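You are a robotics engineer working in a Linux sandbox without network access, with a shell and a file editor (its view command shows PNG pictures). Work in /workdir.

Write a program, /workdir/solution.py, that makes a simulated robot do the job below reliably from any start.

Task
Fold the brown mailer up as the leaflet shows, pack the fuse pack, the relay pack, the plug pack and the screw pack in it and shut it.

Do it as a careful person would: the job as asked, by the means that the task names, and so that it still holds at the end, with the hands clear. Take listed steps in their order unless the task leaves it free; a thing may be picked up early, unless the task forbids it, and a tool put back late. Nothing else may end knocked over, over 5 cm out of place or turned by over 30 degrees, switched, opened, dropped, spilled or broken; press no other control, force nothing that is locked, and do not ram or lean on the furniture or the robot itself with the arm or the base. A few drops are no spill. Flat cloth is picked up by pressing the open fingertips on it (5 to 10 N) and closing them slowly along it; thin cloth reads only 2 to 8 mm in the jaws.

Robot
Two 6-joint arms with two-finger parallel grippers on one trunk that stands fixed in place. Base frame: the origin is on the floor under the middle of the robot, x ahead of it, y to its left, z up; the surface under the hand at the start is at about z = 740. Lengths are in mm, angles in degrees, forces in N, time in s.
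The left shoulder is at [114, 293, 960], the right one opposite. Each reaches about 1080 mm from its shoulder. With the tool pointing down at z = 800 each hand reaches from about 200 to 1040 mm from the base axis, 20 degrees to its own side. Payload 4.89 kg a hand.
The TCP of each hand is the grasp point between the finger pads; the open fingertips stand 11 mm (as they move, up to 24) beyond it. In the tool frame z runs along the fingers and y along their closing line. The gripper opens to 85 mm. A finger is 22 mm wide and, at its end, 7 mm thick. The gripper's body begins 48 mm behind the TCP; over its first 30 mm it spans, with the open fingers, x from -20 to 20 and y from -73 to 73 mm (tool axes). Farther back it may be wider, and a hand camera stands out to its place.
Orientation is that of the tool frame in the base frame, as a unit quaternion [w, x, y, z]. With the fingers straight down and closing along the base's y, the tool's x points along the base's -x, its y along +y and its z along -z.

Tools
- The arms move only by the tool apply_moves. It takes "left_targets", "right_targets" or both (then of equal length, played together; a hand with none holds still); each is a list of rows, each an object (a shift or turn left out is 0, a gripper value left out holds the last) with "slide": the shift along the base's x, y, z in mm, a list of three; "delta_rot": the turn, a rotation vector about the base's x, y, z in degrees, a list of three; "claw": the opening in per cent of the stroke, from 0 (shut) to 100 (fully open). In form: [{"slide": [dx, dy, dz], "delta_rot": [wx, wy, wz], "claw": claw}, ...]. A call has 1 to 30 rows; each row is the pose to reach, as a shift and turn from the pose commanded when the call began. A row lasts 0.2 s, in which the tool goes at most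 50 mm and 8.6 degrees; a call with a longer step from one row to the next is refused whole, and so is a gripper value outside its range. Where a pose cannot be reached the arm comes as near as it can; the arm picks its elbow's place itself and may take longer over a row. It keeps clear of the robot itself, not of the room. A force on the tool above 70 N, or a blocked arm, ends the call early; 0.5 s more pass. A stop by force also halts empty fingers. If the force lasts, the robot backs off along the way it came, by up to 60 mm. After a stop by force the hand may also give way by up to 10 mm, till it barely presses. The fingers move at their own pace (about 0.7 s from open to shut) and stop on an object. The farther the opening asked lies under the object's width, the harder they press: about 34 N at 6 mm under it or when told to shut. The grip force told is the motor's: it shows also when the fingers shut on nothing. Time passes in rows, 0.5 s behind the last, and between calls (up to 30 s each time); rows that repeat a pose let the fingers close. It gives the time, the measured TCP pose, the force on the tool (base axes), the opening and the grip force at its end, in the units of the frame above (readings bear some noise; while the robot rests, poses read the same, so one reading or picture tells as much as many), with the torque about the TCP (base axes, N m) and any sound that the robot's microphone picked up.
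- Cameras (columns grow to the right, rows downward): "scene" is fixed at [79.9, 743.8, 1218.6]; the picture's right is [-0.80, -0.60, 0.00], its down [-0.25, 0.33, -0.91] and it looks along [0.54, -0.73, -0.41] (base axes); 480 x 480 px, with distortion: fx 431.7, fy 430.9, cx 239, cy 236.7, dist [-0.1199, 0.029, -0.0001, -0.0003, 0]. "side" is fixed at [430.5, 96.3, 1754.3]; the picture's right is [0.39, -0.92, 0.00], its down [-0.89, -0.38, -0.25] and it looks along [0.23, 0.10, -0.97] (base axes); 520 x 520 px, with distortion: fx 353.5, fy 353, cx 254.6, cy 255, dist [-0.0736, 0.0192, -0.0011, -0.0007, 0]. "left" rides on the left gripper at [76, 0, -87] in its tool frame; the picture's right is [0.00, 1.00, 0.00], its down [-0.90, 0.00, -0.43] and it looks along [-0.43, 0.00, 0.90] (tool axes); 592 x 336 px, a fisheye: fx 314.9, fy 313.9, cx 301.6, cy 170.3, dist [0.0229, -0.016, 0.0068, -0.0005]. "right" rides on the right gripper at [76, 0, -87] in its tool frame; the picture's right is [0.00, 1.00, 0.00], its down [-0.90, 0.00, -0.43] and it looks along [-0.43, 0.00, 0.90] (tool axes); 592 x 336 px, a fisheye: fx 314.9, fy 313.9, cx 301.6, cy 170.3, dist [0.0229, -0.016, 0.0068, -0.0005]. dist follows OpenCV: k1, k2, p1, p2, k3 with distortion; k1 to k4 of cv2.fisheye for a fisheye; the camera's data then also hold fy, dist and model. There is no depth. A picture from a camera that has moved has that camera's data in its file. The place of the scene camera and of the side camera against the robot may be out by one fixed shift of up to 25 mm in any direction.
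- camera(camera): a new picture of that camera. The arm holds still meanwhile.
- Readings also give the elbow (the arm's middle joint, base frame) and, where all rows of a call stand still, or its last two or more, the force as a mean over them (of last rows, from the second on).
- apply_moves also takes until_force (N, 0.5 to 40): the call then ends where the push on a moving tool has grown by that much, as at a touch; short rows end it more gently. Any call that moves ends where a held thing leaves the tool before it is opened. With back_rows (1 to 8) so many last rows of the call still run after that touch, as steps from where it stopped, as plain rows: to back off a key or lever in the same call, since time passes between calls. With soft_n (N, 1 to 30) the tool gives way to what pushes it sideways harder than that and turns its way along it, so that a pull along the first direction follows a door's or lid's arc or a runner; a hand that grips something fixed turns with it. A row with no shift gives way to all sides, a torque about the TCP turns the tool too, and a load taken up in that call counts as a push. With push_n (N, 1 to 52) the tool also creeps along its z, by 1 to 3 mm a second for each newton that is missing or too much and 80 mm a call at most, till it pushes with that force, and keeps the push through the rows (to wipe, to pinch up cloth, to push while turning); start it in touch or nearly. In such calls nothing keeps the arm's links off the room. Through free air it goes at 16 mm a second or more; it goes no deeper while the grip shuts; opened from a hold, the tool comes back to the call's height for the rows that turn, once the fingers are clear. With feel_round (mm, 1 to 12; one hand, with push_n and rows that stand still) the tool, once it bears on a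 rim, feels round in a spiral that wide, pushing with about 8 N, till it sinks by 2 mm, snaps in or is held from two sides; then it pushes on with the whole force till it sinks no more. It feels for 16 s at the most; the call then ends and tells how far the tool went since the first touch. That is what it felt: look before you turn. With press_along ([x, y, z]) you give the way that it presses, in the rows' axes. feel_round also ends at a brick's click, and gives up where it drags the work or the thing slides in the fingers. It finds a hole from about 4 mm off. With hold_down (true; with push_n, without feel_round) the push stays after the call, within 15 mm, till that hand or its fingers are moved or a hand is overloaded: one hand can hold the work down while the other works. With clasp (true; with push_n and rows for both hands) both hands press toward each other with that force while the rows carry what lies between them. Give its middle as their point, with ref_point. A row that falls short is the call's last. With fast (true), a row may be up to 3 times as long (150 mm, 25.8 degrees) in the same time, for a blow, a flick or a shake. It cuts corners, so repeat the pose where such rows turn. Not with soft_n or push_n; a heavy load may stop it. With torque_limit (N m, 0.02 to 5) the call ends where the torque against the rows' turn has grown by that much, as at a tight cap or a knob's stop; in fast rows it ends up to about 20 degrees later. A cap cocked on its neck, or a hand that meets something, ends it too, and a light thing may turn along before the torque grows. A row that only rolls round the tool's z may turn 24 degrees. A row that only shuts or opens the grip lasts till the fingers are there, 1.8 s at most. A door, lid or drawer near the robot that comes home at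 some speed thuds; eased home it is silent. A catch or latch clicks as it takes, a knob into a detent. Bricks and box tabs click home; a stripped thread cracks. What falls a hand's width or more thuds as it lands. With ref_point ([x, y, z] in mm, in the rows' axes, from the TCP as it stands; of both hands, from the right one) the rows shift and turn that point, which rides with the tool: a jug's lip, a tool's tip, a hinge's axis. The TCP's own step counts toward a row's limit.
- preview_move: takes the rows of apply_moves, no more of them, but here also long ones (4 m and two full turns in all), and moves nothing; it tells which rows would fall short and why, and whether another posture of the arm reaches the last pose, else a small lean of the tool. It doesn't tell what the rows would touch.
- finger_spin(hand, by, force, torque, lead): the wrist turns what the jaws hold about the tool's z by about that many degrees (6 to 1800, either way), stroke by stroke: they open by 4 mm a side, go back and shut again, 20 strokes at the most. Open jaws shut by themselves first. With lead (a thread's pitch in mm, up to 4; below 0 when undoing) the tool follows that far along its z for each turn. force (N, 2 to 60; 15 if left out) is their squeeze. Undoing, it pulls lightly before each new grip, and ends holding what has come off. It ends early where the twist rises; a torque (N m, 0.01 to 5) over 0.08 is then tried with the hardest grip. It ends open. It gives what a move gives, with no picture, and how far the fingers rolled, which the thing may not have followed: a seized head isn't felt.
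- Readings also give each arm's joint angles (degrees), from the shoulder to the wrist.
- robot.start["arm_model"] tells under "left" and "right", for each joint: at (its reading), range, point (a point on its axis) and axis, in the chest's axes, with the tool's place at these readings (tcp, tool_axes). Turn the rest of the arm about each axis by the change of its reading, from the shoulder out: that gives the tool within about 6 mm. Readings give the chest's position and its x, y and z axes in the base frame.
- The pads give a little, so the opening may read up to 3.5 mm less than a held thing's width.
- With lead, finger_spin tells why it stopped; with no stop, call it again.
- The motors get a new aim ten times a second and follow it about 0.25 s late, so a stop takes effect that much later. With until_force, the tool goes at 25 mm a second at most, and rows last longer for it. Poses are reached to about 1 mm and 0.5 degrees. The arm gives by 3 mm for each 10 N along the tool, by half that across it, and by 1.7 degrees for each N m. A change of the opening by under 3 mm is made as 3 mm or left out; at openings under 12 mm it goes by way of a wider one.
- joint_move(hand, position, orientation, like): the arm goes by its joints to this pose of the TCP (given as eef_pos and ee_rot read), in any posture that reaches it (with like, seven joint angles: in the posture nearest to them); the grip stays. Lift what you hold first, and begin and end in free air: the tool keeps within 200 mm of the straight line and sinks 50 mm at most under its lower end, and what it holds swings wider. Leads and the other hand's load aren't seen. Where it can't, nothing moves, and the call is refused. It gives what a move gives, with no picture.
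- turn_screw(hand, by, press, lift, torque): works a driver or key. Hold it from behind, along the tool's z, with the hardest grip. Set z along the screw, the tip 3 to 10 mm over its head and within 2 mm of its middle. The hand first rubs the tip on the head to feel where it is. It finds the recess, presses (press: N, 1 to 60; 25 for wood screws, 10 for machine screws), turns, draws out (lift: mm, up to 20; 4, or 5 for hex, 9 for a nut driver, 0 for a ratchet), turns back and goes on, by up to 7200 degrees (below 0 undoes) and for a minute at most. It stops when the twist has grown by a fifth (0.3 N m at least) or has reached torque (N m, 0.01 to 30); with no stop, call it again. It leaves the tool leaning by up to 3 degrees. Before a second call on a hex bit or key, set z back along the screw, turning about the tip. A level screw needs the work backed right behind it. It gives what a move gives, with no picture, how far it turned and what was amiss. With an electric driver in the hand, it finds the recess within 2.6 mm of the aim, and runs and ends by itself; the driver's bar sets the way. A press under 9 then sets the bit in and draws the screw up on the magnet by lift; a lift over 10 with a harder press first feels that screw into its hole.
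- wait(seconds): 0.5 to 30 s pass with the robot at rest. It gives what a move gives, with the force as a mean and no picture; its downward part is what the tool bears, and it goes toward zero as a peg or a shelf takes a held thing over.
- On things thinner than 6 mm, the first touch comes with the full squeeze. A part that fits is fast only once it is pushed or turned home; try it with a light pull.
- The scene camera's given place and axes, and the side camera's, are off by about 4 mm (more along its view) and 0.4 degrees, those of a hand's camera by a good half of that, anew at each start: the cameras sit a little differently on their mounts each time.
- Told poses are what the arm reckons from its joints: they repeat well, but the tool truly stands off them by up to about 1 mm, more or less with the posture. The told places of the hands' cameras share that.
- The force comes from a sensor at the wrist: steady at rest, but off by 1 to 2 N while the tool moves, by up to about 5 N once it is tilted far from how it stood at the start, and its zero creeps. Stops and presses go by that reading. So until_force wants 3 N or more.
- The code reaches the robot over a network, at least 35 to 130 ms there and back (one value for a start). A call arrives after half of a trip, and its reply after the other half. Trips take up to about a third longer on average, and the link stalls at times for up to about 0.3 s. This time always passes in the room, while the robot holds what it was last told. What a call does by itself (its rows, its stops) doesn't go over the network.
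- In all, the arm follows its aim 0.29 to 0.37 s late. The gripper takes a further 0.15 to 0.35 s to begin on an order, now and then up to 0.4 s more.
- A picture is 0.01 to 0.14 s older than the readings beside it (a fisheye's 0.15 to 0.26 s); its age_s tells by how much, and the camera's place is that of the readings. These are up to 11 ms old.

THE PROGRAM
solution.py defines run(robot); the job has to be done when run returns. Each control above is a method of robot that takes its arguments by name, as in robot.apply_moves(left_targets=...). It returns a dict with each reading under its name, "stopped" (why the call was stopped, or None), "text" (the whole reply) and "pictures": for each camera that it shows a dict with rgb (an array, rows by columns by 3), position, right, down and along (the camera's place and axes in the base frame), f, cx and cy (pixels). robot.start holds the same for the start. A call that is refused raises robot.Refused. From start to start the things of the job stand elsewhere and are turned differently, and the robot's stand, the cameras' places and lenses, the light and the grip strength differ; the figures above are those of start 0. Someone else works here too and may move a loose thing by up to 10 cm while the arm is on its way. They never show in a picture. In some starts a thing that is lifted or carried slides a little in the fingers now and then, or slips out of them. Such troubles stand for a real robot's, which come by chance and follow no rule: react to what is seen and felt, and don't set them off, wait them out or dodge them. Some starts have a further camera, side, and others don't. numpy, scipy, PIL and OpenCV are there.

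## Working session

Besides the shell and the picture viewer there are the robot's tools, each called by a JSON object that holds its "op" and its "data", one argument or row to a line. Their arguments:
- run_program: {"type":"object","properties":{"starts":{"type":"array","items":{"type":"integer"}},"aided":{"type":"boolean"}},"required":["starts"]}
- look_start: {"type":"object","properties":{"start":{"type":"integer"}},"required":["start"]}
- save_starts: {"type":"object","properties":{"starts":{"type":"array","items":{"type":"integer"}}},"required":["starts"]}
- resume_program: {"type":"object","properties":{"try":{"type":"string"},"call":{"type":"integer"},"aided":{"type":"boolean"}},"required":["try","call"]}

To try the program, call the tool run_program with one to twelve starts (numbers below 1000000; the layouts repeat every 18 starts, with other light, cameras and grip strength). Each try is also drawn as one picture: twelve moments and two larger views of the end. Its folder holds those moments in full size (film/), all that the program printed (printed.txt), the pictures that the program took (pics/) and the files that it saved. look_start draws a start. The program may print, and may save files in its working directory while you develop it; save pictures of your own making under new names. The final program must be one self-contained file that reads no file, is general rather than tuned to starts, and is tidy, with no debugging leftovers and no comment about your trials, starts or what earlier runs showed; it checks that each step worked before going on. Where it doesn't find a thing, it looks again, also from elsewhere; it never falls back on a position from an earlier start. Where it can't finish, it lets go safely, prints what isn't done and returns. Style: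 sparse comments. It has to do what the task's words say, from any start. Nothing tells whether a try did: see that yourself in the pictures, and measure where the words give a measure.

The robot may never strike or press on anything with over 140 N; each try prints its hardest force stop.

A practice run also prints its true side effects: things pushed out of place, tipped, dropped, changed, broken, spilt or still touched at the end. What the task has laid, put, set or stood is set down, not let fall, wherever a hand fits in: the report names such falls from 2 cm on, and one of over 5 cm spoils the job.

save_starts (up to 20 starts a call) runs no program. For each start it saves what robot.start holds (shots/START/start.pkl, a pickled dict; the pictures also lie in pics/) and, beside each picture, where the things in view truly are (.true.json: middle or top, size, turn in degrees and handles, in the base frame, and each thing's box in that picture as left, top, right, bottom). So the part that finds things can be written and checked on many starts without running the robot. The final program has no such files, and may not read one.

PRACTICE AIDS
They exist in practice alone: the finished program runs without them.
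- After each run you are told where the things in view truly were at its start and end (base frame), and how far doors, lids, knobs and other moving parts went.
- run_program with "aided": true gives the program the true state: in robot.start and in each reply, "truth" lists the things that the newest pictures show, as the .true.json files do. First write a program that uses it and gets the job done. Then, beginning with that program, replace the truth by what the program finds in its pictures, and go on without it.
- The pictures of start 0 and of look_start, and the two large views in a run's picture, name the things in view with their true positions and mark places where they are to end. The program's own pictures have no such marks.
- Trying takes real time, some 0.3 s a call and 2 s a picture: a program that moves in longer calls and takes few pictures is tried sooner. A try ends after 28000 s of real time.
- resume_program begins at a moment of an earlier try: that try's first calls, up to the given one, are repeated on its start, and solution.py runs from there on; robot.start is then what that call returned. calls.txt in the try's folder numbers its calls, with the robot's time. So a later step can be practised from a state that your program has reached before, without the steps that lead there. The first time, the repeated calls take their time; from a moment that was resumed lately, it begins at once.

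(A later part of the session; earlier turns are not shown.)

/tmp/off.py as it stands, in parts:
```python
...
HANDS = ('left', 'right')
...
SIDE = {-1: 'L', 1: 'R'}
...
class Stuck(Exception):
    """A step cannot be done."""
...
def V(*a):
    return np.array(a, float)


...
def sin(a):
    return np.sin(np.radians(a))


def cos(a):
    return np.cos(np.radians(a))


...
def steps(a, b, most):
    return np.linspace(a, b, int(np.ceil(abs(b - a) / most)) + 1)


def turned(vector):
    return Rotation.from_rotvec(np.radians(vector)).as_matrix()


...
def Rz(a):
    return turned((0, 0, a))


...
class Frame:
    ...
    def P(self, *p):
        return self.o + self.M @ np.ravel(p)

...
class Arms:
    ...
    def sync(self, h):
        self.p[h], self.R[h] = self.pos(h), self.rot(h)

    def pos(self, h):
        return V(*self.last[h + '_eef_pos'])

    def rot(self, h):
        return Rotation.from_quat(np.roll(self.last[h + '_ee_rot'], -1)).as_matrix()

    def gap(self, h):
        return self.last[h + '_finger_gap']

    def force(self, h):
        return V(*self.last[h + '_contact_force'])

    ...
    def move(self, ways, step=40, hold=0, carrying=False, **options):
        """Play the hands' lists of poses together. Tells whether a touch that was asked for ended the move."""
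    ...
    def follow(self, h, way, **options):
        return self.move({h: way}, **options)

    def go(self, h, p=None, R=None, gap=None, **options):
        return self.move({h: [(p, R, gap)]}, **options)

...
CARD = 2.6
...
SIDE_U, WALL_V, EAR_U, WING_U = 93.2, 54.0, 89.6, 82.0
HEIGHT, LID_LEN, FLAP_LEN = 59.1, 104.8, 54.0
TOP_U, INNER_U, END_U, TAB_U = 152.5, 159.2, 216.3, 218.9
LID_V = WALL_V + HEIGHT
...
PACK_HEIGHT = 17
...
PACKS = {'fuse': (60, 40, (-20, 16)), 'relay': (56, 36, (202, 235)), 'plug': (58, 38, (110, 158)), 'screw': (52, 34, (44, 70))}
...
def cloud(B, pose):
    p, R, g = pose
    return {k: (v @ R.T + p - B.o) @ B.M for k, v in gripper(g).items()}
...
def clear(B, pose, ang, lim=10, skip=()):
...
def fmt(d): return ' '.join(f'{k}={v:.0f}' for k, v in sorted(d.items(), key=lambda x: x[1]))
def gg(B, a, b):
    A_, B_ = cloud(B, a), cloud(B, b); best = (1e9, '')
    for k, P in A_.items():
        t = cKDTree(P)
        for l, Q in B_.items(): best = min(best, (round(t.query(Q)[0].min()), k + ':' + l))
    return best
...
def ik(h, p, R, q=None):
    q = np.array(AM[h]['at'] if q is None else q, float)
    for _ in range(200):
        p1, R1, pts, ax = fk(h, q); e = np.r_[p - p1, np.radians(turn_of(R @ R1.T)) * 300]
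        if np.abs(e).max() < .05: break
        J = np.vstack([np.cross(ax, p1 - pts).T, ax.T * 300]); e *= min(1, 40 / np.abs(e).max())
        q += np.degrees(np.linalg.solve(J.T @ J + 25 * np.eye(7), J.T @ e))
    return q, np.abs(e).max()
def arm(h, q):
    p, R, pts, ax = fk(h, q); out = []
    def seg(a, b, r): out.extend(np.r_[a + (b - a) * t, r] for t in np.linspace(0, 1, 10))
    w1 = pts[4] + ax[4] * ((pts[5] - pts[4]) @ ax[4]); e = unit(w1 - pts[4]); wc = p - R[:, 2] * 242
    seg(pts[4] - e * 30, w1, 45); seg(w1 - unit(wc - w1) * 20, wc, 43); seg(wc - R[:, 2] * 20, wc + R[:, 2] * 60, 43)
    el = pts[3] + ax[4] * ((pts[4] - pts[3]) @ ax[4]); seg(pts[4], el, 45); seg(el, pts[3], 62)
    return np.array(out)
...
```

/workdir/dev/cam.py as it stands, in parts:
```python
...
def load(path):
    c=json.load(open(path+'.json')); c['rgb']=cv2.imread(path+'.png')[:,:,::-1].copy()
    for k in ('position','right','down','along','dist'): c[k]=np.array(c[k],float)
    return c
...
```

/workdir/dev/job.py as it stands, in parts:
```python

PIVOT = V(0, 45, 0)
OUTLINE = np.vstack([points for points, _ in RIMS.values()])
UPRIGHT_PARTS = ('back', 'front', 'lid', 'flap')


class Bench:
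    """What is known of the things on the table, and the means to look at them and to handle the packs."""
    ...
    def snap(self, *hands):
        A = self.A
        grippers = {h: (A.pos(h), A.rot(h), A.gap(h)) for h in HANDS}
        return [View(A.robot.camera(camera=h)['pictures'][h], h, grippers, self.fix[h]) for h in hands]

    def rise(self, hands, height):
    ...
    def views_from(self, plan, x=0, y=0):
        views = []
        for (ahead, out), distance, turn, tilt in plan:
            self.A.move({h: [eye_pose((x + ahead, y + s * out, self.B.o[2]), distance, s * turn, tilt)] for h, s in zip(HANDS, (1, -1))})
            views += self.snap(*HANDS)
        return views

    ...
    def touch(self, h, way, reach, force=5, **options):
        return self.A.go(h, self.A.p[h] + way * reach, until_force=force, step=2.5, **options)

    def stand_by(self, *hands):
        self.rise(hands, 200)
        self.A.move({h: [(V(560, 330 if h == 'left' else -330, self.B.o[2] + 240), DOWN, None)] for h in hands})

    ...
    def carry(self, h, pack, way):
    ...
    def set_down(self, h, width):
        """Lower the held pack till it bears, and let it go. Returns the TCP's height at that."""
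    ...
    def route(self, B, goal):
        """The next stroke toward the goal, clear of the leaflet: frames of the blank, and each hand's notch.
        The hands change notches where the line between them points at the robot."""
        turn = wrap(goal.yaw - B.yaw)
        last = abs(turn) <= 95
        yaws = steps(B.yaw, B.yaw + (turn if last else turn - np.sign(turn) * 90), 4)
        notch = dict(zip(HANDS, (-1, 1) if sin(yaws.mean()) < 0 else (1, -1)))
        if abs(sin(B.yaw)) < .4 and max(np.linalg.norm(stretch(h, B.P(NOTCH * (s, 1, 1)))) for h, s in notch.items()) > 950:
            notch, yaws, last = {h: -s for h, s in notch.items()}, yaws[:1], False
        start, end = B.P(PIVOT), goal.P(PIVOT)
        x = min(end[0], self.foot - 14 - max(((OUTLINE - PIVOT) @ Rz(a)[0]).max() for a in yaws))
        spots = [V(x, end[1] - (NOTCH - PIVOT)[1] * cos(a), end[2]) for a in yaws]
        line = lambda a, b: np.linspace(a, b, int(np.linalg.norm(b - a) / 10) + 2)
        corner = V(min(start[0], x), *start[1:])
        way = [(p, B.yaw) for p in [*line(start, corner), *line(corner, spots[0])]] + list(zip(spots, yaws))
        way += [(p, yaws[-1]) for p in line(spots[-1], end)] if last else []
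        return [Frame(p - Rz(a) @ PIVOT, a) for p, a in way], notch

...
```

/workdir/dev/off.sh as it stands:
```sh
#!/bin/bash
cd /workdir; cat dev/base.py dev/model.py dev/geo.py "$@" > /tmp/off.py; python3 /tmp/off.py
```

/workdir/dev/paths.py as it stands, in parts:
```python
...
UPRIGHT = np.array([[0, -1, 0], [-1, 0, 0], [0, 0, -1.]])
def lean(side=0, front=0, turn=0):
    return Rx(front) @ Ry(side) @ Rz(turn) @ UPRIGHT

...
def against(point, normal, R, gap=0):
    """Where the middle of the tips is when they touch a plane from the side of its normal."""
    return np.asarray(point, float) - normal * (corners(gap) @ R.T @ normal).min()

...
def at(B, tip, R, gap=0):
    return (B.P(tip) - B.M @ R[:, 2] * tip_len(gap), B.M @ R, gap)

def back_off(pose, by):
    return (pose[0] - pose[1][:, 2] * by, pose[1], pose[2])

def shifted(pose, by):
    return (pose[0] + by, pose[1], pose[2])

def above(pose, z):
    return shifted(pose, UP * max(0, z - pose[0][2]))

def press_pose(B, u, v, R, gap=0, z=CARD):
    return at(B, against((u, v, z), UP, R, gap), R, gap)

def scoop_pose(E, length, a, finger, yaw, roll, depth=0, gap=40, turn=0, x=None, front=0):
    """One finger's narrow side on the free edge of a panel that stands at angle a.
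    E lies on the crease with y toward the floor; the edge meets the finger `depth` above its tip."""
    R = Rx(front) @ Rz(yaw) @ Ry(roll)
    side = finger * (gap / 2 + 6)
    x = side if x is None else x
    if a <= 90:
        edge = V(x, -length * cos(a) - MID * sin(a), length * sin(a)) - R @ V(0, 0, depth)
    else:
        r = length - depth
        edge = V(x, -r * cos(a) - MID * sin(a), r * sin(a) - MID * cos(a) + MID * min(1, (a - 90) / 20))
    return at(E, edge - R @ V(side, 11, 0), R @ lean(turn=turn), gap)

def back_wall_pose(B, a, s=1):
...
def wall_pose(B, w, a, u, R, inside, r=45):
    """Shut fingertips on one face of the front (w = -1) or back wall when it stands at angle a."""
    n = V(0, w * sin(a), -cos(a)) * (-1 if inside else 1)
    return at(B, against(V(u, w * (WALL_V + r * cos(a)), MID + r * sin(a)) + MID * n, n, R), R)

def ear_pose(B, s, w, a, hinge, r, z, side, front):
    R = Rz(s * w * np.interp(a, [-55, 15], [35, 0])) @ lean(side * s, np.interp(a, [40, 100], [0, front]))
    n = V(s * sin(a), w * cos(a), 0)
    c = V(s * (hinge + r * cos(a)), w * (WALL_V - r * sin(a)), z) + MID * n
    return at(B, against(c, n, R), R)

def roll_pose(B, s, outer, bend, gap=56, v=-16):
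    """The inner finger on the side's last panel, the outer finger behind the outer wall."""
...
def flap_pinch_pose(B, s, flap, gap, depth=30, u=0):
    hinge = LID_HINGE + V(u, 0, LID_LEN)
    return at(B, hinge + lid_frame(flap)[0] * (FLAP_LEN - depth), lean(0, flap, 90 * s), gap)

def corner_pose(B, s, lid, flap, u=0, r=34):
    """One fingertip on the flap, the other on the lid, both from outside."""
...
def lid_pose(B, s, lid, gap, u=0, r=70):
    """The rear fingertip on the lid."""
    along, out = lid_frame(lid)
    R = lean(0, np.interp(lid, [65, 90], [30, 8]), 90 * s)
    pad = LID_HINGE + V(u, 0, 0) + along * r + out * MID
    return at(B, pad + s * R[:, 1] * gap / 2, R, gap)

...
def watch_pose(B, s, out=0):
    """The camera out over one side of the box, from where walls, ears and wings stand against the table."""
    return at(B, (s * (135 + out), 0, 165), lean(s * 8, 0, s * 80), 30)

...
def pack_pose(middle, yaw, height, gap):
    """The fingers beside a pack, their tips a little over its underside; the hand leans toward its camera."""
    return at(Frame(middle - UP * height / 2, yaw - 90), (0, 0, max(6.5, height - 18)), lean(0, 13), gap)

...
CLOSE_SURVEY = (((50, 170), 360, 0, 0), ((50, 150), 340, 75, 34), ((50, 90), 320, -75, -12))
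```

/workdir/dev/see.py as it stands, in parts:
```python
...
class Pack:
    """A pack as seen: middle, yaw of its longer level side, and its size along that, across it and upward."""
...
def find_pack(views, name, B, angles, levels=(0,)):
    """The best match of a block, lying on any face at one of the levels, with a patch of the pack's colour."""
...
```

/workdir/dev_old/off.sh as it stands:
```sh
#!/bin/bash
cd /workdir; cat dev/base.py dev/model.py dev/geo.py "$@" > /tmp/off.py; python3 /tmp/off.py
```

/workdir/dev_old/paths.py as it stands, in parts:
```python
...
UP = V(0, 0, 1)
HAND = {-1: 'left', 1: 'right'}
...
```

```bash
cd /workdir; python3 - <<'E'
j=open('dev/job.py').read()
j=j.replace('''        A = self.A
        grippers = {h: (A.pos(h), A.rot(h), A.gap(h)) for h in HANDS}
        return''','''        A = self.A
        A.last = A.robot.wait(seconds=.5)
        grippers = {h: (A.pos(h), A.rot(h), A.gap(h)) for h in HANDS}
        return''')
j=j.replace('''        yaws = steps(B.yaw, B.yaw + (turn if last else turn - np.sign(turn) * 90), 4)
''','''        yaws = steps(B.yaw, B.yaw + turn + (np.clip(turn, -CAGE_PLAY, CAGE_PLAY) if last else -np.sign(turn) * 90), 4)
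''').replace("PIVOT = V(0, 45, 0)\n","PIVOT = V(0, 45, 0)\nCAGE_PLAY = 2.5\n").replace("UPRIGHT_PARTS = ('back', 'front', 'lid', 'flap')\n","")
open('dev/job.py','w').write(j)
E
cat > dev/fold2.py <<'E'

STACKS = {'fuse': (-29, 0), 'relay': (-29, 1), 'plug': (29, 0), 'screw': (29, 1)}


class Folder(Bench):
    """The steps of the leaflet. A side s is -1 or 1, and each side is worked by the hand that stands there."""

    def look(self, s, *free, **expected):
        """Refit the mailer and the named creases on what one hand sees from its side."""
        self.angles.update(expected)
        views = []
        for out in (0, 70):
            self.A.follow(HAND[s], [watch_pose(self.B, s, out)])
            views += self.snap(HAND[s])
            if self.locate(views, free=[*free, *expected]):
                return
        raise Stuck('the mailer does not look as it should')

    def hold(self, s, force):
        self.A.go(HAND[s], push_n=force, hold_down=True, hold=3, press_along=[0, 0, -1])

    def let_go(self, s):
        A, h = self.A, HAND[s]
        A.sync(h)
        A.go(h, A.p[h] + UP * 28, None, A.gap(h) + 5 if A.gap(h) > 5 else None)
        A.sync(h)

    def over(self, pose, height):
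        return above(pose, self.B.o[2] + height)

    def scoop(self, s, E, length, gap=40, lead=-1, roll=8):
        """Lift a free edge with one finger's corner until the other finger gets below it."""
        A, h = self.A, HAND[s]
        first = scoop_pose(E, length, 0, lead, 5 * lead, 0, gap=gap)
        inward = E.M[:, 1]
        A.follow(h, [shifted(first, UP * 4 - inward * 6)], hold=1)
        self.touch(h, -UP, 7)
        rise = UP * (max(A.p[h][2] - first[0][2], -1.2) + .4)
        rest = A.force(h) @ inward
        for give in (2.2, 4, 6, 8):
            A.follow(h, [shifted(first, rise + inward * give)], step=5, hold=2)
            push = rest - A.force(h) @ inward
            if push > 2.5:
                break
        self.note(f'edge {rise[2]:.1f} {give} {push:.1f}')
        E = Frame(E.o + inward * (give - push / 2.7) + rise, E.yaw)
        depth = (gap + 12) * sin(roll)
        a = np.degrees(np.arcsin(depth / length))
        pose = lambda k, finger, yaw, d=0: scoop_pose(E, length - 2, a * k, finger, yaw * lead, -roll * k * lead, d, gap)
        A.follow(h, [pose(k, lead, 5) for k in (0, .25, .5, .75, 1)]
                 + [pose(1, lead, 2.5), pose(1, lead, 0), pose(1, -lead, -2, depth), pose(1, -lead, -4, depth)])
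        self.note('scooped')
        return E, a, depth

    def overbend(self, s, pose, start, goal, seconds, press=0):
        """Bend a crease far past square and dwell there: it then keeps about 0.6 of the bend."""
        way = [shifted(pose(a), -UP * press * np.interp(a, [goal - 25, goal], [0, 1])) for a in steps(start, goal, 8)[1:]]
        self.A.follow(HAND[s], way, hold=int(seconds * 5))
        self.note('overbent')

    def break_back_crease(self):
        """Hold the back wall flat and lift the floor, so that the lid's crease carries no load; then rock it back."""
        A, B = self.A, self.B
        E = Frame(B.P(0, WALL_V, 0), B.yaw)
        length = WALL_V + LID_V
        grip = press_pose(B, 0, 94, lean(-22, -36, -90))
        start = shifted(scoop_pose(E, length, 0, -1, -5, 0), -E.M[:, 1] * 6)
        A.move({'left': [self.over(grip, 120), shifted(grip, UP * 25), shifted(grip, UP)], 'right': [self.over(start, 120), self.over(start, 30)]})
        self.hold(-1, 24)
        E, a0, depth = self.scoop(1, E, length, roll=14)
        pose = lambda a: scoop_pose(E, length - 2, a, 1, 4, 14, depth)
        A.follow('right', [pose(a) for a in (*steps(a0, 45, 3)[1:], *steps(45, 111, 7)[1:])], hold=20)
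        self.note('up')
        A.follow('right', [pose(a) for a in steps(111, 60, 10)[1:]])
        R = lean(-20, 0, -90)
        side = lambda a: at(B, against(V(-180, WALL_V - 54 * cos(a), CARD + 54 * sin(a)), V(0, sin(a), cos(a)), R, 60), R, 60)
        self.let_go(-1)
        A.follow('left', [shifted(side(75), UP * 50 + B.M[:, 1] * 40)])
        A.move({'left': [side(a) for a in steps(75, 0, 6)], 'right': [pose(max(a - 15, a0 + 1)) for a in steps(75, 0, 6)]})
        A.go('right', A.p['right'] - B.M[:, 1] * 15 + UP * 5)
        self.hold(-1, 40)
        A.follow('right', [at(B, (50, -135, 90), lean(15), 30)])
        self.note('rocked')
        self.look(1, back=52)

    def set_back_wall(self):
        A, B = self.A, self.B
        pose = lambda a: back_wall_pose(B, a)
        A.follow('right', [at(B, (195, 10, 80), lean(30)), at(B, (195, 70, 55), lean(45, -20)), shifted(pose(46), B.M @ V(100, 0, 4)), pose(46)])
        self.note('entry')
        self.overbend(1, pose, 46, 160, 10, press=11)
        A.follow('right', [pose(a) for a in (*steps(160, 84, 10), 78)] + [shifted(pose(78), B.M @ d) for d in (V(8, 4, 28), V(110, 0, 32))])
        self.note('eased')
        push = lambda a: wall_pose(B, 1, a, 72, Rz(-15) @ lean(55, 15), True, 42)
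        beside = shifted(push(120), B.M @ V(110, 0, 25))
        A.follow('right', [beside] + [push(a) for a in (120, 105, 98, 93, 89, 89, 110, 120)] + [beside])
        self.note('squared')
        self.look(1, back=91, bearL=-42, bearR=-35)

    def set_front_wall(self):
        A, B = self.A, self.B
        E = Frame(B.P(-44, -WALL_V, 0), B.yaw)
        start = shifted(scoop_pose(E, HEIGHT, 0, -1, -5, 0), -E.M[:, 1] * 6)
        R = lean(-45, 12)
        grip = press_pose(B, -76, 27, R)
        self.let_go(-1)
        A.move({'left': [press_pose(B, -165, -10, R, z=30), press_pose(B, -100, 15, R, z=14), shifted(grip, UP * 8), shifted(grip, UP)],
                'right': [at(B, (90, -90, 100), lean(10), 40), self.over(start, 60), self.over(start, 30)]})
        self.hold(-1, 40)
        E, a0, depth = self.scoop(1, E, HEIGHT)
        def pose(a):
            k = np.interp(a, [40, 95], [0, 1])
            return scoop_pose(E, HEIGHT - np.interp(a, [15, 45, 90], [2, 1, 0]), a, 1, 4 * (1 - k), 8 + 4 * k, depth + 3 * k,
                              40 * (1 - k), x=26 - 10 * k, front=np.interp(a, [100, 135], [0, 13]))
        A.follow('right', [pose(a) for a in steps(a0, 95, 5)[1:]])
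        self.note('up')
        self.overbend(1, pose, 95, 160, 10, press=6)
        push = lambda a: wall_pose(B, -1, a, 20, lean(15), True, 50)
        A.follow('right', [pose(a) for a in steps(160, 80, 10)] + [self.over(pose(80), 96), self.over(push(112), 96)]
                 + [push(a) for a in (112, 100, 95, 90, 90, 100)] + [self.over(push(100), 110)])
        self.note('front done')
        self.look(1, 'back', front=89, fearL=-40, fearR=-40)

    def hold_floor(self):
        A, B = self.A, self.B
        grip = press_pose(B, 45, -3, lean(0, 6, 45))
        A.follow('right', [at(B, (45, -22, 110), lean(0, 9, 45)), at(B, (45, -7, 35), lean(0, 6, 45)), shifted(grip, UP)])
        self.hold(1, 24)
        self.let_go(-1)
        A.follow('left', [at(B, (-120, 0, 50), lean(-45, 10)), at(B, (-180, -20, 100), lean(-30))])
        self.note('held')
        self.look(-1, 'back', 'front', 'fearL', 'bearL')

    def set_ears(self, s):
        A, B, h = self.A, self.B, HAND[s]
        for w in (-1, 1):
            pose = lambda a: ear_pose(B, s, w, a, EAR_U, *((29, 11, 45, 0) if w < 0 else (30, 16, 51, 10)))
            entry = shifted(pose(-62), B.M @ V(0, 6 * w, 0))
            A.follow(h, [back_off(entry, 90), entry] + [pose(a) for a in steps(-62, 90, 12)])
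            self.note('ear 90')
            self.overbend(s, pose, 90, 146, 5)
            A.follow(h, [pose(a) for a in steps(146, 70, 12)[1:]] + [back_off(pose(70), 90)])
            self.note('ear done')
        self.look(s, 'back', 'front', **{'fear' + SIDE[s]: 84, 'bear' + SIDE[s]: 84})

    def square_walls(self, s):
        """Folding the ears pushes the walls out; leaning walls would lift the ears into the side wall's way."""
        B = self.B
        for pose in (lambda a: back_wall_pose(B, a, s), lambda a: wall_pose(B, -1, a, 66 * s, lean(45 * s, 15), False)):
            beside = shifted(pose(72), B.M @ V(110 * s, 0, 30))
            self.A.follow(HAND[s], [beside] + [pose(a) for a in (72, 80, 86, 92, 92, 72)] + [beside])
            self.note('squared')

    def raise_side(self, s):
        A, B, h = self.A, self.B, HAND[s]
        E = Frame(B.P(s * SIDE_U, 0, 0), B.yaw + 90 * s)
        length = TAB_U - 1 - SIDE_U
        start = shifted(scoop_pose(E, length, 0, s, 5 * s, 0, gap=46), -E.M[:, 1] * 6)
        A.follow(h, [self.over(start, 100), self.over(start, 50)])
        E, a0, depth = self.scoop(s, E, length, gap=46, lead=s, roll=12)
        pose = lambda a: scoop_pose(E, length - np.interp(a, [15, 45], [2, 1.5]), a, -s, -4 * s, -12 * s, depth, 46)
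        A.follow(h, [pose(a) for a in steps(a0, 80, 5)[1:]], hold=15)
        self.note('side')
        away = shifted(pose(36), -E.M[:, 1] * 25)
        A.follow(h, [pose(a) for a in steps(80, 36, 12)[1:]] + [away, shifted(away, UP * 70)])
        self.note('eased')
        self.look(s, **{'outer' + SIDE[s]: 36})

    def roll_side(self, s):
        A, B, h = self.A, self.B, HAND[s]
        pose = lambda *k: roll_pose(B, s, *k)
        entry = pose(32, 0, 0)
        A.follow(h, [self.over(back_off(entry, 75), 150), back_off(entry, 75), entry])
        self.note('entry')
        A.follow(h, [pose(*k, 0) for k in ((50, 2), (60, 5), (70, 8), (80, 11), (90, 15), (90, 30), (90, 42))])
        A.follow(h, [pose(90, 42 + gap / 5, gap) for gap in steps(0, 56, 9)[1:]], hold=2)
        self.note('opened')
        for a, b in ((52, 130), (130, 150), (150, 162), (162, 168), (168, 174), (174, 180)):
            A.follow(h, [pose(90, k) for k in steps(a, b, 10 if b < 160 else 3)[1:]], hold=1)
        self.note('bent')
        A.heard = ''
        for z in (6, 12, 18):
            A.follow(h, [shifted(pose(90, 180), -UP * z)], step=3, hold=1)
        self.note('dragged')
        top = lambda z, gap: at(B, (s * 89.5, -16, z), lean(0, 3), gap)
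        A.sync(h)
        A.go(h, gap=24)
        A.follow(h, [top(74, 24)] + [top(74, 0)] * 3 + [top(65, 0)])
        self.hold(s, 22)
        self.note('seated')
        self.let_go(s)
        self.look(s, **{name + SIDE[s]: 90 for name in ('outer', 'top', 'inner')})

    def hold_wall(self, s):
        B = self.B
        grip = press_pose(B, s * 94, -16, lean(25 * s), z=HEIGHT + CARD)
        self.A.follow(HAND[s], [shifted(grip, B.M @ V(s * 20, -10, 40)), shifted(grip, UP * 2)])
        self.hold(s, 40)
        self.note('held')

    def leave_floor(self):
        B = self.B
        self.let_go(1)
        self.A.follow('right', [at(B, (45, -22, 110), lean(0, 9, 45))])
        self.look(1, 'back', 'front')

    def stow(self, name):
        """Set a pack on the floor of the box or on the pack that lies there."""
        A = self.A
        u, layer = STACKS[name]
        level = CARD + layer * PACK_HEIGHT
        h = self.grasp(name)
        B, pack, s = self.B, self.packs[name], 1 if h == 'right' else -1
        held = lambda u, v, z: pack_pose(B.P(u, v, z + pack.size[2] / 2), B.yaw + 90, pack.size[2], pack.size[1])[:2] + (None,)
        self.carry(h, pack, [(A.p[h] + UP * 34, None, None), held(s * 200, -10, 34), held(s * 150, -10, 80), held(u, -4, 80), held(u, 2, 62), held(u, 2, level + 16)])
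        self.note('over')
        self.set_down(h, pack.size[1])
        self.note('set down')
        A.follow(h, [held(u, 2, 62), held(u, -12, 100)])
        seen = find_pack(self.snap(h), name, B, self.angles, (level,))
        self.note('stowed', seen)
        A.follow(h, [held(s * 200, -30, 120)])

    def set_wing(self, s):
        A, B, h = self.A, self.B, HAND[s]
        pose = lambda a: ear_pose(B, s, 1, a, WING_U, 38, 112, 58, 6)
        A.follow(h, [at(B, (s * 185, -10, 140), lean(50 * s)), back_off(pose(-25), 45)] + [pose(a) for a in steps(-25, 90, 12)])
        self.note('wing 90')
        self.overbend(s, pose, 90, 160, 8)
        A.follow(h, [pose(a) for a in steps(160, 76, 12)[1:]] + [back_off(pose(76), 60)])
        self.note('wing done')
        self.look(s, 'lid', **{'wing' + SIDE[s]: 92})

    def break_flap(self, s):
        A, B, h = self.A, self.B, HAND[s]
        pose = lambda flap, gap, depth=30: flap_pinch_pose(B, s, flap, gap, depth, 20 * s)
        A.follow(h, [at(B, (s * 150, 0, 240), lean(0, 0, 90 * s), 30), pose(0, 30, -20), pose(0, 30)])
        A.go(h, gap=0)
        self.note('pinched')
        A.follow(h, [pose(a, 0) for a in steps(0, 78, 8)[1:]], hold=15)
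        self.note('bent')
        A.follow(h, [pose(a, 0) for a in steps(78, 45, 8)[1:]])
        A.go(h, gap=30)
        A.follow(h, [pose(45, 30, -15), at(B, (s * 135, -20, 225), lean(0, 10, 90 * s), 30)])
        self.note('flap done')
        self.look(s, 'lid', flap=42)

    def shut_lid(self, s):
        A, B, h = self.A, self.B, HAND[s]
        u = 10 * s
        pose = lambda *k: corner_pose(B, s, *k, u)
        entry = pose(0, 35)
        A.follow(h, [at(B, (s * 135, 0, 235), lean(0, 10, 90 * s), entry[2]), at(B, (u, 0, 235), lean(0, 10, 90 * s), entry[2]), shifted(entry, UP * 25), entry])
        self.note('entry')
        for a, b in ((35, 75), (75, 112)):
            A.follow(h, [pose(0, f) for f in steps(a, b, 7)[1:]], hold=2)
        self.note('flap in')
        for a, b in ((0, 25), (25, 50), (50, 65)):
            A.follow(h, [pose(t, 112) for t in steps(a, b, 6)[1:]], hold=1)
            self.note(f'lid {b}')
        A.follow(h, [lid_pose(B, s, 65 + 3 * k, 41 + 25 * k, u) for k in steps(0, 1, .2)[1:]], hold=1)
        A.follow(h, [lid_pose(B, s, t, 66, u, np.interp(t, [68, 90], [70, 80])) for t in steps(68, 91, 4)[1:]], hold=10)
        self.note('down')
        A.follow(h, [shifted(lid_pose(B, s, 90, 66, u, 80), UP * z) for z in (3, 8, 15, 25, 40, 70)])
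        self.note('lifted')
        self.look(s, lid=90, flap=90)

    def plan(self):
        def release(s):
            self.let_go(s)
            self.look(s)
        return [self.break_back_crease, self.set_back_wall, self.set_front_wall, lambda: self.set_ears(1), self.hold_floor, lambda: self.set_ears(-1), lambda: self.square_walls(-1),
                lambda: self.raise_side(-1), lambda: self.roll_side(-1), lambda: self.hold_wall(-1), self.leave_floor, lambda: self.raise_side(1), lambda: self.roll_side(1),
                lambda: release(-1), lambda: self.stand_by(*HANDS), *[lambda n=n: self.stow(n) for n in PACKS], lambda: self.look(-1), lambda: self.hold_wall(-1), lambda: self.look(1), lambda: self.set_wing(1),
                lambda: self.hold_wall(1), lambda: release(-1), lambda: self.set_wing(-1), lambda: self.break_flap(-1), lambda: self.shut_lid(-1), lambda: release(1), lambda: self.stand_by(*HANDS)]
E
cat > dev/mock.py <<'E'
import sys
def m2q(R):
    q = Rotation.from_matrix(R).as_quat(); return [q[3], q[0], q[1], q[2]]
class Mock:
    def __init__(s, n=3):
        s.start = pickle.load(open(f'/workdir/shots/{n}/start.pkl', 'rb')); s.st = dict(s.start); s.path = []; s.qs = {}; s.t = 0
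        s.cmd = {h: [np.array(s.st[h + '_eef_pos']), Rotation.from_quat(np.roll(s.st[h + '_ee_rot'], -1)).as_matrix(), 85.2] for h in HANDS}
    def reply(s, stopped=None):
        r = dict(s.st, stopped=stopped, text='', t=s.t)
        for h, (p, R, g) in s.cmd.items():
            r[h + '_eef_pos'] = list(p); r[h + '_ee_rot'] = m2q(R); r[h + '_finger_gap'] = g
        return r
    def apply_moves(s, left_targets=None, right_targets=None, **kw):
        base = {h: list(v) for h, v in s.cmd.items()}
        rows = dict(left=left_targets, right=right_targets); n = len(left_targets or right_targets)
        if 'until_force' in kw: n = max(1, int(n * .6))
        for i in range(n):
            for h in HANDS:
                if rows[h]:
                    w = rows[h][i]
                    s.cmd[h] = [base[h][0] + w['slide'], turned(w['delta_rot']) @ base[h][1], w['claw'] * .852 if 'claw' in w else s.cmd[h][2]]
            s.path.append({h: tuple(v) for h, v in s.cmd.items()})
        s.t += .2 * n + .7
        return s.reply('touch' if 'until_force' in kw else None)
    def wait(s, seconds): s.t += seconds; return s.reply()
    def flush(s, tag, B, ang=None, lim=8, skip=(), quiet=False):
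        el = {h: 999 for h in HANDS}; q5 = {h: [] for h in HANDS}; q7 = {h: [] for h in HANDS}; q6 = {h: [] for h in HANDS}; aa = g = 999; low = 999; cl = {}; err = 0; prev = getattr(s, 'prev', None); em = 0; far = 0
        for k, w in enumerate(s.path):
            key = [np.r_[w[h][0], w[h][1].ravel()].round(2).tolist() for h in HANDS]
            if key == prev: continue
            out = []
            for i, h in enumerate(HANDS):
                s.qs[h], e = ik(h, w[h][0], w[h][1], s.qs.get(h)); q = s.qs[h]; err = max(err, e); out.append(arm(h, q))
                el[h] = min(el[h], q[3]); em = max(em, q[3]); q5[h].append(q[4]); q6[h].append(q[5]); q7[h].append(q[6]); low = min(low, (out[-1][:, 2] - out[-1][:, 3]).min() - 740)
                far = max(far, (out[-1][:, 0] + out[-1][:, 3]).max() - B.o[0])
                if ang is not None and (prev is None or key[i] != prev[i]):
                    for n, v in clear(B, w[h], ang, lim).items():
                        n = h[0] + '.' + n.replace('+', '').replace('-', '')
                        if not any(re.search(x, n) for x in skip): cl[n] = min(cl.get(n, 99), v)
            prev = key
            aa = min(aa, (np.linalg.norm(out[0][:, None, :3] - out[1][None, :, :3], axis=-1) - out[0][:, None, 3] - out[1][None, :, 3]).min())
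            if np.linalg.norm(w['left'][0] - w['right'][0]) < 260 and k % 2 == 0: g = min(g, gg(B, w['left'], w['right'])[0])
        s.prev = prev
        rng = lambda v: f'{min(v):.0f}..{max(v):.0f}' if v else ''
        if s.path and quiet:
            w = [f'el {min(el.values()):.0f}'] * (min(el.values()) < 25) + [f'em {em:.0f}'] * (em > 140) + [f'aa {aa:.0f}'] * (aa < 30) + [f'gg {g}'] * (g < 15) + [f'low {low:.0f}'] * (low < 25) + [f'ERR {err:.0f}'] * (err > .5) + [f'far {far:.0f}'] * (far > 300)
            w += [f'q7 {rng(q7[h])}' for h in HANDS if q7[h] and np.abs(q7[h]).max() > 165] + [f'q5 {rng(q5[h])}' for h in HANDS if q5[h] and (max(q5[h]) > 235 or min(q5[h]) < 20)] + [f'q6 {rng(q6[h])}' for h in HANDS if q6[h] and (max(q6[h]) > 165 or min(q6[h]) < 15)]
            if w or cl: print(f'{s.t:.0f}s {tag}:', *w, fmt(cl))
        elif s.path: print(f"{s.t:.0f}s {tag}: el {el['left']:.0f}/{el['right']:.0f}<{em:.0f} q5 {rng(q5['left'])}/{rng(q5['right'])} q6 {rng(q6['left'])}/{rng(q6['right'])} q7 {rng(q7['left'])}/{rng(q7['right'])} aa {aa:.0f} gg {g} low {low:.0f}", f'ERR {err:.0f}' if err > .5 else '', fmt(cl))
        s.path = []
def log(*a): print(*a)
E
cat > dev/o3.py <<'E'
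import os
def stepname():
    f = sys._getframe(2)
    while f.f_code.co_name in ('look', 'locate', 'scoop', 'overbend', 'set_down', 'carry'): f = f.f_back
    return f.f_code.co_name
CHECK = {('set_back_wall', 'entry'), ('hold_floor', 'held'), ('roll_side', 'entry'), ('hold_wall', 'held'), ('stow', 'over'), ('stow', 'stowed'), ('break_flap', 'pinched'), ('shut_lid', 'entry'), ('set_front_wall', 'edge'), ('raise_side', 'edge'), ('set_ears', 'ear 90'), ('set_wing', 'wing 90')}
def note(self, tag, *a):
    n = stepname(); chk = tag == 'look' or (n, tag) in CHECK or (n, tag.split()[0]) in CHECK
    self.A.robot.flush(n + ' ' + tag, self.B, self.angles if chk and CL else None, quiet=True, skip=('(pad|back):floor',))
def locate(self, views, **k): self.note('look'); return True
def grasp(self, name):
    p = self.packs[name]; h = HANDS[int(p.place[1] < 0)]; self.A.follow(h, [pack_pose(p.place, p.yaw, 17, p.size[1])]); self.A.robot.path.clear(); return h
Bench.note = note; Bench.locate = locate; Bench.snap = lambda *a: []; Bench.grasp = grasp; find_pack = lambda *a: None
for x, y, yaw in eval(os.environ.get('AT', '[(635, -10, -90)]')):
    CL = not os.environ.get('AT'); print('---', x, y, yaw)
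    r = Mock(); J = Folder(r); J.B = Frame((x, y, 740), yaw); J.views_from(CLOSE_SURVEY, x, y); r.path.clear()
    J.packs = {n: Pack(n, V(650, 350 * s, 748), 40 * s, (*PACKS[n][:2], 17), 0) for n, s in zip(PACKS, (1, 1, -1, -1))}
    for f in J.plan(): f()
E
time dev/off.sh dev/paths.py dev/see.py dev/job.py dev/fold2.py dev/mock.py dev/o3.py | cut -c1-200
```

```text
--- 635 -10 -90Traceback (most recent call last):
  File "/tmp/off.py", line 1278, in <module>
    for f in J.plan(): f()
                       ~^^
  File "/tmp/off.py", line 1004, in break_back_crease
    E, a0, depth = self.scoop(1, E, length, roll=14)
                   ~~~~~~~~~~^^^^^^^^^^^^^^^^^^^^^^^
  File "/tmp/off.py", line 979, in scoop
    self.note(f'edge {rise[2]:.1f} {give} {push:.1f}')
    ~~~~~~~~~^^^^^^^^^^^^^^^^^^^^^^^^^^^^^^^^^^^^^^^^^
  File "/tmp/off.py", line 1269, in note
    self.A.robot.flush(n + ' ' + tag, self.B, self.angles if chk and CL else None, quiet=True, skip=('(pad|back):floor',))
    ~~~~~~~~~~~~~~~~~~^^^^^^^^^^^^^^^^^^^^^^^^^^^^^^^^^^^^^^^^^^^^^^^^^^^^^^^^^^^^^^^^^^^^^^^^^^^^^^^^^^^^^^^^^^^^^^^^^^^^
  File "/tmp/off.py", line 1255, in flush
    w = [f'el {min(el.values()):.0f}'] * (min(el.values()) < 25) + [f'em {em:.0f}'] * (em > 140) + [f'aa {aa:.0f}'] * (aa < 30) + [f'gg {g}'] * (g < 15) + [f'low {low:.0f}'] * (low < 25) + [f'ERR {err:.0f}'] * (err > .5) + [f'far {far:.0f}'] * (far > 300)
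        ~~~~~~~~~~~~~~~~~~~~~~~~~~~~~~~^~~~~~~~~~~~~~~~~~~~~~~~~
TypeError: can't multiply sequence by non-int of type 'numpy.bool'

real	0m1.139s
user	0m1.147s
sys	0m0.079s
```

```bash
cd /workdir; sed -i 's/\] \* (/] * bool(/g' dev/mock.py; sed -i 's/ + \[f.far {far:.0f}.\] \* bool(far > 300)/ + [f"far {far:.0f}"] * bool(far > 270)/' dev/mock.py; time dev/off.sh dev/paths.py dev/see.py dev/job.py dev/fold2.py dev/mock.py dev/o3.py | cut -c1-220
```

```text
--- 635 -10 -90
22s break_back_crease edge 2.1 8 0.0: far 293 
24s break_back_crease scooped: far 293 
35s break_back_crease up: far 293 
46s break_back_crease rocked: far 293 
54s set_back_wall entry: far 308 r.pad:bearR=4 r.link:table=5 r.pad:back=5 r.back:bearR=6 r.link:wingR=7 r.back:back=7 r.back:lid=8
71s set_back_wall overbent: far 304 
97s set_front_wall edge 2.1 8 0.0: r.pad:front=0 l.back:outerL=4 r.back:front=5 l.plug:wingL=8
132s set_ears ear 90: em 146 r.pad:fearR=0 r.back:fearR=0 r.link:fearR=0 r.pad:outerR=4 r.back:outerR=4
147s set_ears ear 90: far 305 r.pad:bearR=0 r.back:bearR=0 r.link:bearR=2 r.back:outerR=6 r.pad:outerR=7
167s hold_floor held: r.link:front=5 l.plug:wingL=8
178s set_ears ear 90: em 145 l.pad:fearL=0 l.back:fearL=0 l.link:fearL=0 l.pad:outerL=4 l.back:outerL=4
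193s set_ears ear 90: far 305 l.pad:bearL=0 l.back:bearL=0 l.link:bearL=1 l.back:outerL=6 l.pad:outerL=7
228s raise_side edge 2.1 8 0.0: l.pad:innerL=0 l.back:innerL=5
245s roll_side entry: l.back:innerL=7
259s roll_side bent: aa -38 gg 1 
275s hold_wall held: l.pad:topL=5 l.pad:outerL=5 l.pad:innerL=8
288s raise_side edge 2.1 8 0.0: r.pad:innerR=0 r.back:innerR=5
305s roll_side entry: r.back:innerR=7
396s hold_wall held: l.pad:topL=5 l.pad:outerL=5 l.pad:innerL=8
405s set_wing wing 90: r.pad:wingR=0 r.back:wingR=0
426s hold_wall held: r.pad:topR=5 r.pad:outerR=5 r.link:wingR=6 r.pad:innerR=8
436s set_wing wing 90: l.pad:wingL=0 l.back:wingL=0
471s shut_lid entry: l.pad:flap=6
real	0m22.648s
user	0m22.682s
sys	0m0.065s
```

```bash
cd /workdir; cat > dev/o6.py <<'E'
B=Frame((635,-10,740),-90)
ang=dict(back=90,front=90,fearR=84,bearR=84,fearL=88,bearL=88)
def q_of(h,pose):
    q=None
    q,e=ik(h,pose[0]+UP*100,B.M@UPRIGHT,q); q,e=ik(h,pose[0],pose[1],q); return q
Ls=[roll_pose(B,-1,90,b) for b in (130,150,160,170)]+[roll_pose(B,-1,90,42,0)]
LA=[arm('left',q_of('left',p)) for p in Ls]
for u,v,side,front,turn in [(45,-3,0,6,45),(25,-3,24,6,45),(25,0,24,0,0),(25,0,24,0,90),(30,0,24,0,90),(30,0,28,0,90),(35,-3,22,6,0),(30,0,28,0,0),(25,0,32,0,90),(30,0,26,4,20),(35,0,24,0,90),(35,0,26,0,90)]:
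    pose=press_pose(B,u,v,lean(side,front,turn)); q=q_of('right',pose); R=arm('right',q)
    aa=min((np.linalg.norm(L[:,None,:3]-R[None,:,:3],axis=-1)-L[:,None,3]-R[None,:,3]).min() for L in LA)
    print(u,v,side,front,turn,f'aa {aa:.0f} gg',min(gg(B,L,pose) for L in Ls),fmt(clear(B,pose,ang,14,skip=('floor',))),q.round())
E
dev/off.sh dev/paths.py dev/o6.py
```

```text
45 -3 0 6 45 aa -38 gg (1, 'body:body') link+:front=4 link-:lid=13 link-:wingR=13 [ 22.  40.   0.  97. 142.  92. -23.]
25 -3 24 6 45 aa 49 gg (16, 'link-:link+') link-:bearR=3 link+:front=8 link-:wingR=10 link-:lid=13 [ 14.  40.   0. 105. 156.  68. -30.]
25 0 24 0 0 aa 50 gg (4, 'link-:link+') link-:fearR=0 link-:bearR=0 plug:lid=1 plug:wingR=1 body:lid=13 body:wingR=13 [ 14.  41.   0. 100. 147.  67.  15.]
25 0 24 0 90 aa 50 gg (19, 'link-:plug') link-:lid=0 link-:back=6 link+:front=6 link-:wingR=7 body:lid=11 body:wingR=11 [ 14.  41.   0. 100. 147.  67. -75.]
30 0 24 0 90 aa 54 gg (22, 'link-:plug') link-:lid=0 link-:wingR=2 link-:back=6 link+:front=6 body:lid=11 body:wingR=11 [ 13.  40.   0. 101. 147.  67. -76.]
30 0 28 0 90 aa 68 gg (29, 'link-:plug') link-:lid=0 link-:wingR=0 link+:front=4 link-:back=4 body:lid=11 body:wingR=11 body:fearR=13 body:bearR=13 [ 12.  41.   0. 102. 149.  63. -77.]
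35 -3 22 6 0 aa 52 gg (6, 'link-:link+') link-:fearR=0 link-:bearR=1 plug:wingR=6 plug:lid=6 body:fearR=10 [ 14.  39.   0. 105. 155.  70.  15.]
30 0 28 0 0 aa 69 gg (12, 'link-:link+') link-:fearR=0 link-:bearR=0 plug:lid=1 plug:wingR=1 body:fearR=11 body:bearR=11 body:wingR=13 body:lid=14 [ 12.  41.   0. 102. 149.  63.  13.]
25 0 32 0 90 aa 77 gg (32, 'link-:plug') link-:lid=0 link-:wingR=0 link+:front=3 link-:back=3 body:lid=11 body:wingR=11 body:fearR=13 body:bearR=13 [ 11.  41.   0. 103. 150.  59. -78.]
30 0 26 4 20 aa 61 gg (8, 'link-:link+') link-:bearR=0 plug:lid=0 plug:wingR=0 link-:fearR=4 body:fearR=11 [ 13.  40.   0. 104. 154.  66.  -6.]
35 0 24 0 90 aa 59 gg (26, 'link-:plug') link-:lid=0 link-:wingR=0 link-:back=6 link+:front=6 body:lid=11 body:wingR=11 [ 13.  40.   0. 101. 147.  67. -76.]
35 0 26 0 90 aa 66 gg (30, 'link-:plug') link-:lid=0 link-:wingR=0 link+:front=5 link-:back=5 body:lid=11 body:wingR=11 body:fearR=12 body:bearR=12 link+:fearR=13 link-:bearR=13 [ 12.  40.   0. 102. 148.  65. -77.]
```

```bash
cd /workdir; cat > dev/o6.py <<'E'
B=Frame((635,-10,740),-90)
ang=dict(back=90,front=90,fearR=84,bearR=84,fearL=88,bearL=88)
def q_of(h,pose):
    q=None
    q,e=ik(h,pose[0]+UP*100,B.M@UPRIGHT,q); q,e=ik(h,pose[0],pose[1],q); return q
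Ls=[roll_pose(B,-1,90,b) for b in (140,150,158,162,168)]+[roll_pose(B,-1,90,42,0)]
LA=np.vstack([arm('left',q_of('left',p)) for p in Ls])
LT=cKDTree(np.vstack([P for L in Ls for P in cloud(B,L).values()]))
def ev(x):
    u,v,side,front,turn=x
    pose=press_pose(B,u,v,lean(side,front,turn)); q=q_of('right',pose); R=arm('right',q)
    aa=(np.linalg.norm(LA[:,None,:3]-R[None,:,:3],axis=-1)-LA[:,None,3]-R[None,:,3]).min()
    g=LT.query(np.vstack(list(cloud(B,pose).values())))[0].min(); c=clear(B,pose,ang,14,skip=('floor',))
    return min(aa-25,g-6,min(c.values(),default=14)),aa,g,c
rng=np.random.default_rng(0)
for x in ([25,-3,24,6,45],[30,5,20,12,70],[30,0,20,8,-50],[30,10,20,20,90]):
    x=np.array(x,float); b=ev(x)
    for i in range(130):
        y=x+rng.normal(size=5)*(3,2,2,2,8)*(1 if i<80 else .4); e=ev(y)
        if e[0]>b[0]: x,b=y,e
    print(x,f'{b[0]:.1f} aa {b[1]:.0f} gg {b[2]:.0f}',fmt(b[3]))
E
time dev/off.sh dev/paths.py dev/o6.py
```

```text
[26.  -2.7 20.5  7.3 42.6] 6.9 aa 38 gg 13 link-:bearR=7 link+:front=7 link-:wingR=14
[24.8  1.8 19.9  9.6 44.8] 7.0 aa 35 gg 13 link+:front=7 link-:bearR=8 link-:wingR=11 link-:lid=12
[ 24.5  -0.5  18.6   3.3 -50.7] 2.7 aa 29 gg 10 link-:fearR=3 link+:lid=3 link-:front=3 plug:wingR=9
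[30. 10. 20. 20. 90.] 0.0 aa 48 gg 11 link+:front=0 link-:lid=10 body:front=13
real	0m31.855s
user	0m31.899s
sys	0m0.032s
```

```bash
cd /workdir; python3 - <<'E'
f=open('dev/fold2.py').read()
f=f.replace('''        grip = press_pose(B, 45, -3, lean(0, 6, 45))
        A.follow('right', [at(B, (45, -22, 110), lean(0, 9, 45)), at(B, (45, -7, 35), lean(0, 6, 45)), shifted(grip, UP)])
''','''        grip = floor_pose(B)
        A.follow('right', [back_off(grip, 110), shifted(grip, UP)])
''').replace('''        B = self.B
        self.let_go(1)
        self.A.follow('right', [at(B, (45, -22, 110), lean(0, 9, 45))])
''','''        self.let_go(1)
        self.A.follow('right', [back_off(floor_pose(self.B), 110)])
''')
open('dev/fold2.py','w').write(f)
p=open('dev/paths.py').read()
p=p.replace('''def scoop_pose(''','''def floor_pose(B):
    """The right hand on the floor between the raised walls, leaning away from the left hand's work."""
    return press_pose(B, 26, -2, lean(20.5, 7.5, 43))

def scoop_pose(''')
open('dev/paths.py','w').write(p)
E
dev/off.sh dev/paths.py dev/see.py dev/job.py dev/fold2.py dev/mock.py dev/o3.py | cut -c1-220 | grep -e hold_floor -e leave -e roll; AT="[(570,-30,-87),(570,15,-93),(645,-35,-93),(645,15,-87)]" dev/off.sh dev/paths.py dev/see.py dev/job.py dev/fold2.py dev/mock.py dev/o3.py | grep -v -E ': far [0-9]+ $' | cut -c1-150
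```

```text
167s hold_floor held: l.plug:wingL=8 r.link:bearR=8
245s roll_side entry: l.back:innerL=7
259s roll_side bent: gg 13 
305s roll_side entry: r.back:innerR=7
--- 570 -30 -87
132s set_ears ear 90: em 156 
178s set_ears ear 90: em 153 
217s square_walls squared: em 144 
228s raise_side edge 2.1 8 0.0: em 141 
259s roll_side bent: gg 13 
--- 570 15 -93
132s set_ears ear 90: em 154 
178s set_ears ear 90: em 155 
259s roll_side bent: gg 13 
463s break_flap bent: q5 122..240 
--- 645 -35 -93
22s break_back_crease edge 2.1 8 0.0: el -12 ERR 11 far 298 
25s break_back_crease scooped: el -12 far 298 
35s break_back_crease up: el -12 far 298 
47s break_back_crease rocked: el -102 low -142 far 298 
50s break_back_crease look: el -102 low -142 
55s set_back_wall entry: el -102 low -142 far 294 
71s set_back_wall overbent: el -102 low -142 far 289 
75s set_back_wall eased: el -102 low -142 
80s set_back_wall squared: el -102 low -142 
83s set_back_wall look: el -102 low -142 
97s set_front_wall edge 2.1 8 0.0: el -114 low -189 
99s set_front_wall scooped: el -103 low -188 
104s set_front_wall up: el -103 low -188 
117s set_front_wall overbent: el -103 low -188 
121s set_front_wall front done: el -103 low -188 
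124s set_front_wall look: el -103 low -188 
132s set_ears ear 90: el -103 em 147 low -188 
140s set_ears overbent: el -103 low -188 
142s set_ears ear done: el -103 low -188 
148s set_ears ear 90: el -103 low -188 far 287 
155s set_ears overbent: el -103 low -188 
158s set_ears ear done: el -103 low -188 
161s set_ears look: el -103 low -188 
167s hold_floor held: el -109 low -188 q5 20..55 
170s hold_floor look: el -103 low -83 q5 19..24 
178s set_ears ear 90: el -140 low -247 q5 19..67 
186s set_ears overbent: el -107 low -182 
189s set_ears ear done: el -110 low -184 q5 18..39 
194s set_ears ear 90: el -103 low -187 far 321 q5 17..48 
201s set_ears overbent: el -104 low -191 
204s set_ears ear done: el -104 low -191 
207s set_ears look: el -101 low -127 q5 20..24 
213s square_walls squared: el -85 low -52 far 284 q5 11..26 
217s square_walls squared: el -127 low -215 q5 10..48 
228s raise_side edge 2.1 8 0.0: el -124 low -177 q5 16..33 
231s raise_side scooped: el -109 low -158 
238s raise_side side: el -108 low -150 
240s raise_side eased: el -107 low -117 
241s raise_side look: el -99 low -39 
245s roll_side entry: el -108 low -173 q5 -3..21 
249s roll_side opened: el -108 low -153 q5 18..32 
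259s roll_side bent: el -99 gg 13 low -101 
263s roll_side dragged: el -92 low -99 
267s roll_side seated: el -93 low -84 
271s roll_side look: el -92 low -53 
276s hold_wall held: el -102 low -107 
280s leave_floor look: el -101 low -107 
289s raise_side edge 2.1 8 0.0: el -101 low -107 
291s raise_side scooped: el -101 low -107 
298s raise_side side: el -101 low -107 
300s raise_side eased: el -101 low -107 
301s raise_side look: el -101 low -107 
305s roll_side entry: el -101 low -107 
310s roll_side opened: el -101 low -107 
319s roll_side bent: el -101 low -107 
323s roll_side dragged: el -101 low -107 
328s roll_side seated: el -101 low -107 
331s roll_side look: el -101 low -107 
335s release look: el -100 low -87 
346s stow over: el -115 low -159 
349s stow set down: el -92 low -122 
350s stow stowed: el -92 low -103 
358s stow over: el -115 low -158 
361s stow set down: el -92 low -111 
363s stow stowed: el -92 low -98 
371s stow over: el -109 low -79 
374s stow set down: el -109 low -79 
375s stow stowed: el -109 low -79 
383s stow over: el -109 low -79 
386s stow set down: el -109 low -79 
387s stow stowed: el -109 low -79 
392s <lambda> look: el -109 low -79 
396s hold_wall held: el -102 low -107 
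399s <lambda> look: el -101 low -107 
405s set_wing wing 90: el -101 low -107 
417s set_wing overbent: el -101 low -107 
419s set_wing wing done: el -101 low -107 
422s set_wing look: el -101 low -107 
427s hold_wall held: el -101 low -107 
431s release look: el -100 low -87 
437s set_wing wing 90: el -105 low -144 q5 10..34 
448s set_wing overbent: el -104 low -147 
451s set_wing wing done: el -104 low -147 q5 18..42 
454s set_wing look: el -100 low -94 q5 14..24 
457s break_flap pinched: el -85 
463s break_flap bent: el -104 low -202 
467s break_flap flap done: el -104 low -189 
469s break_flap look: el -92 low 1 
472s shut_lid entry: el -90 low 16 
476s shut_lid flap in: el -52 
478s shut_lid lid 25: el -78 low 1 
480s shut_lid lid 50: el -96 low -86 
481s shut_lid lid 65: el -103 low -135 
487s shut_lid down: el -104 low -137 
489s shut_lid lifted: el -95 low -93 
491s shut_lid look: el -92 low -34 
494s release look: el -89 low 1 
--- 645 15 -87
54s set_back_wall entry: el 12 far 327 
70s set_back_wall overbent: el 18 far 317 
131s set_ears ear 90: em 141 
177s set_ears ear 90: em 146 
258s roll_side bent: gg 13 
```

```bash
cd /workdir; python3 -c "
import pickle; m=pickle.load(open('shots/0/start.pkl','rb'))['arm_model']; print(m['left']['range'], m['right']['range'])"; AT="[(590,-20,-87),(640,-20,-92),(640,10,-88),(630,-20,-92)]" dev/off.sh dev/paths.py dev/see.py dev/job.py dev/fold2.py dev/mock.py dev/o3.py | grep -v -E ': far [0-9]+ $' | grep -v 'el -[0-9][0-9]' | cut -c1-150
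```

```text
[[-170.0, 170.0], [-95.0, 112.0], [0.0, 0.0], [2.0, 164.0], [-66.0, 273.0], [-170.0, 170.0], [-175.0, 175.0]] [[-170.0, 170.0], [-95.0, 112.0], [0.0, 0.0], [2.0, 164.0], [-66.0, 273.0], [-170.0, 170.0], [-175.0, 175.0]]
--- 590 -20 -87
132s set_ears ear 90: em 152 
178s set_ears ear 90: em 151 
217s square_walls squared: em 142 
258s roll_side bent: gg 13 
--- 640 -20 -92
22s break_back_crease edge 2.1 8 0.0: el 16 far 297 
24s break_back_crease scooped: el 24 far 297 
35s break_back_crease up: el 24 far 297 
46s break_back_crease rocked: el 23 far 297 
132s set_ears ear 90: em 147 
178s set_ears ear 90: em 142 
259s roll_side bent: gg 13 
--- 640 10 -88
54s set_back_wall entry: el 23 far 321 
132s set_ears ear 90: em 143 
178s set_ears ear 90: em 146 
258s roll_side bent: gg 13 
--- 630 -20 -92
22s break_back_crease edge 2.1 8 0.0: el 24 far 297 
132s set_ears ear 90: em 148 
178s set_ears ear 90: em 144 
259s roll_side bent: gg 13 
```

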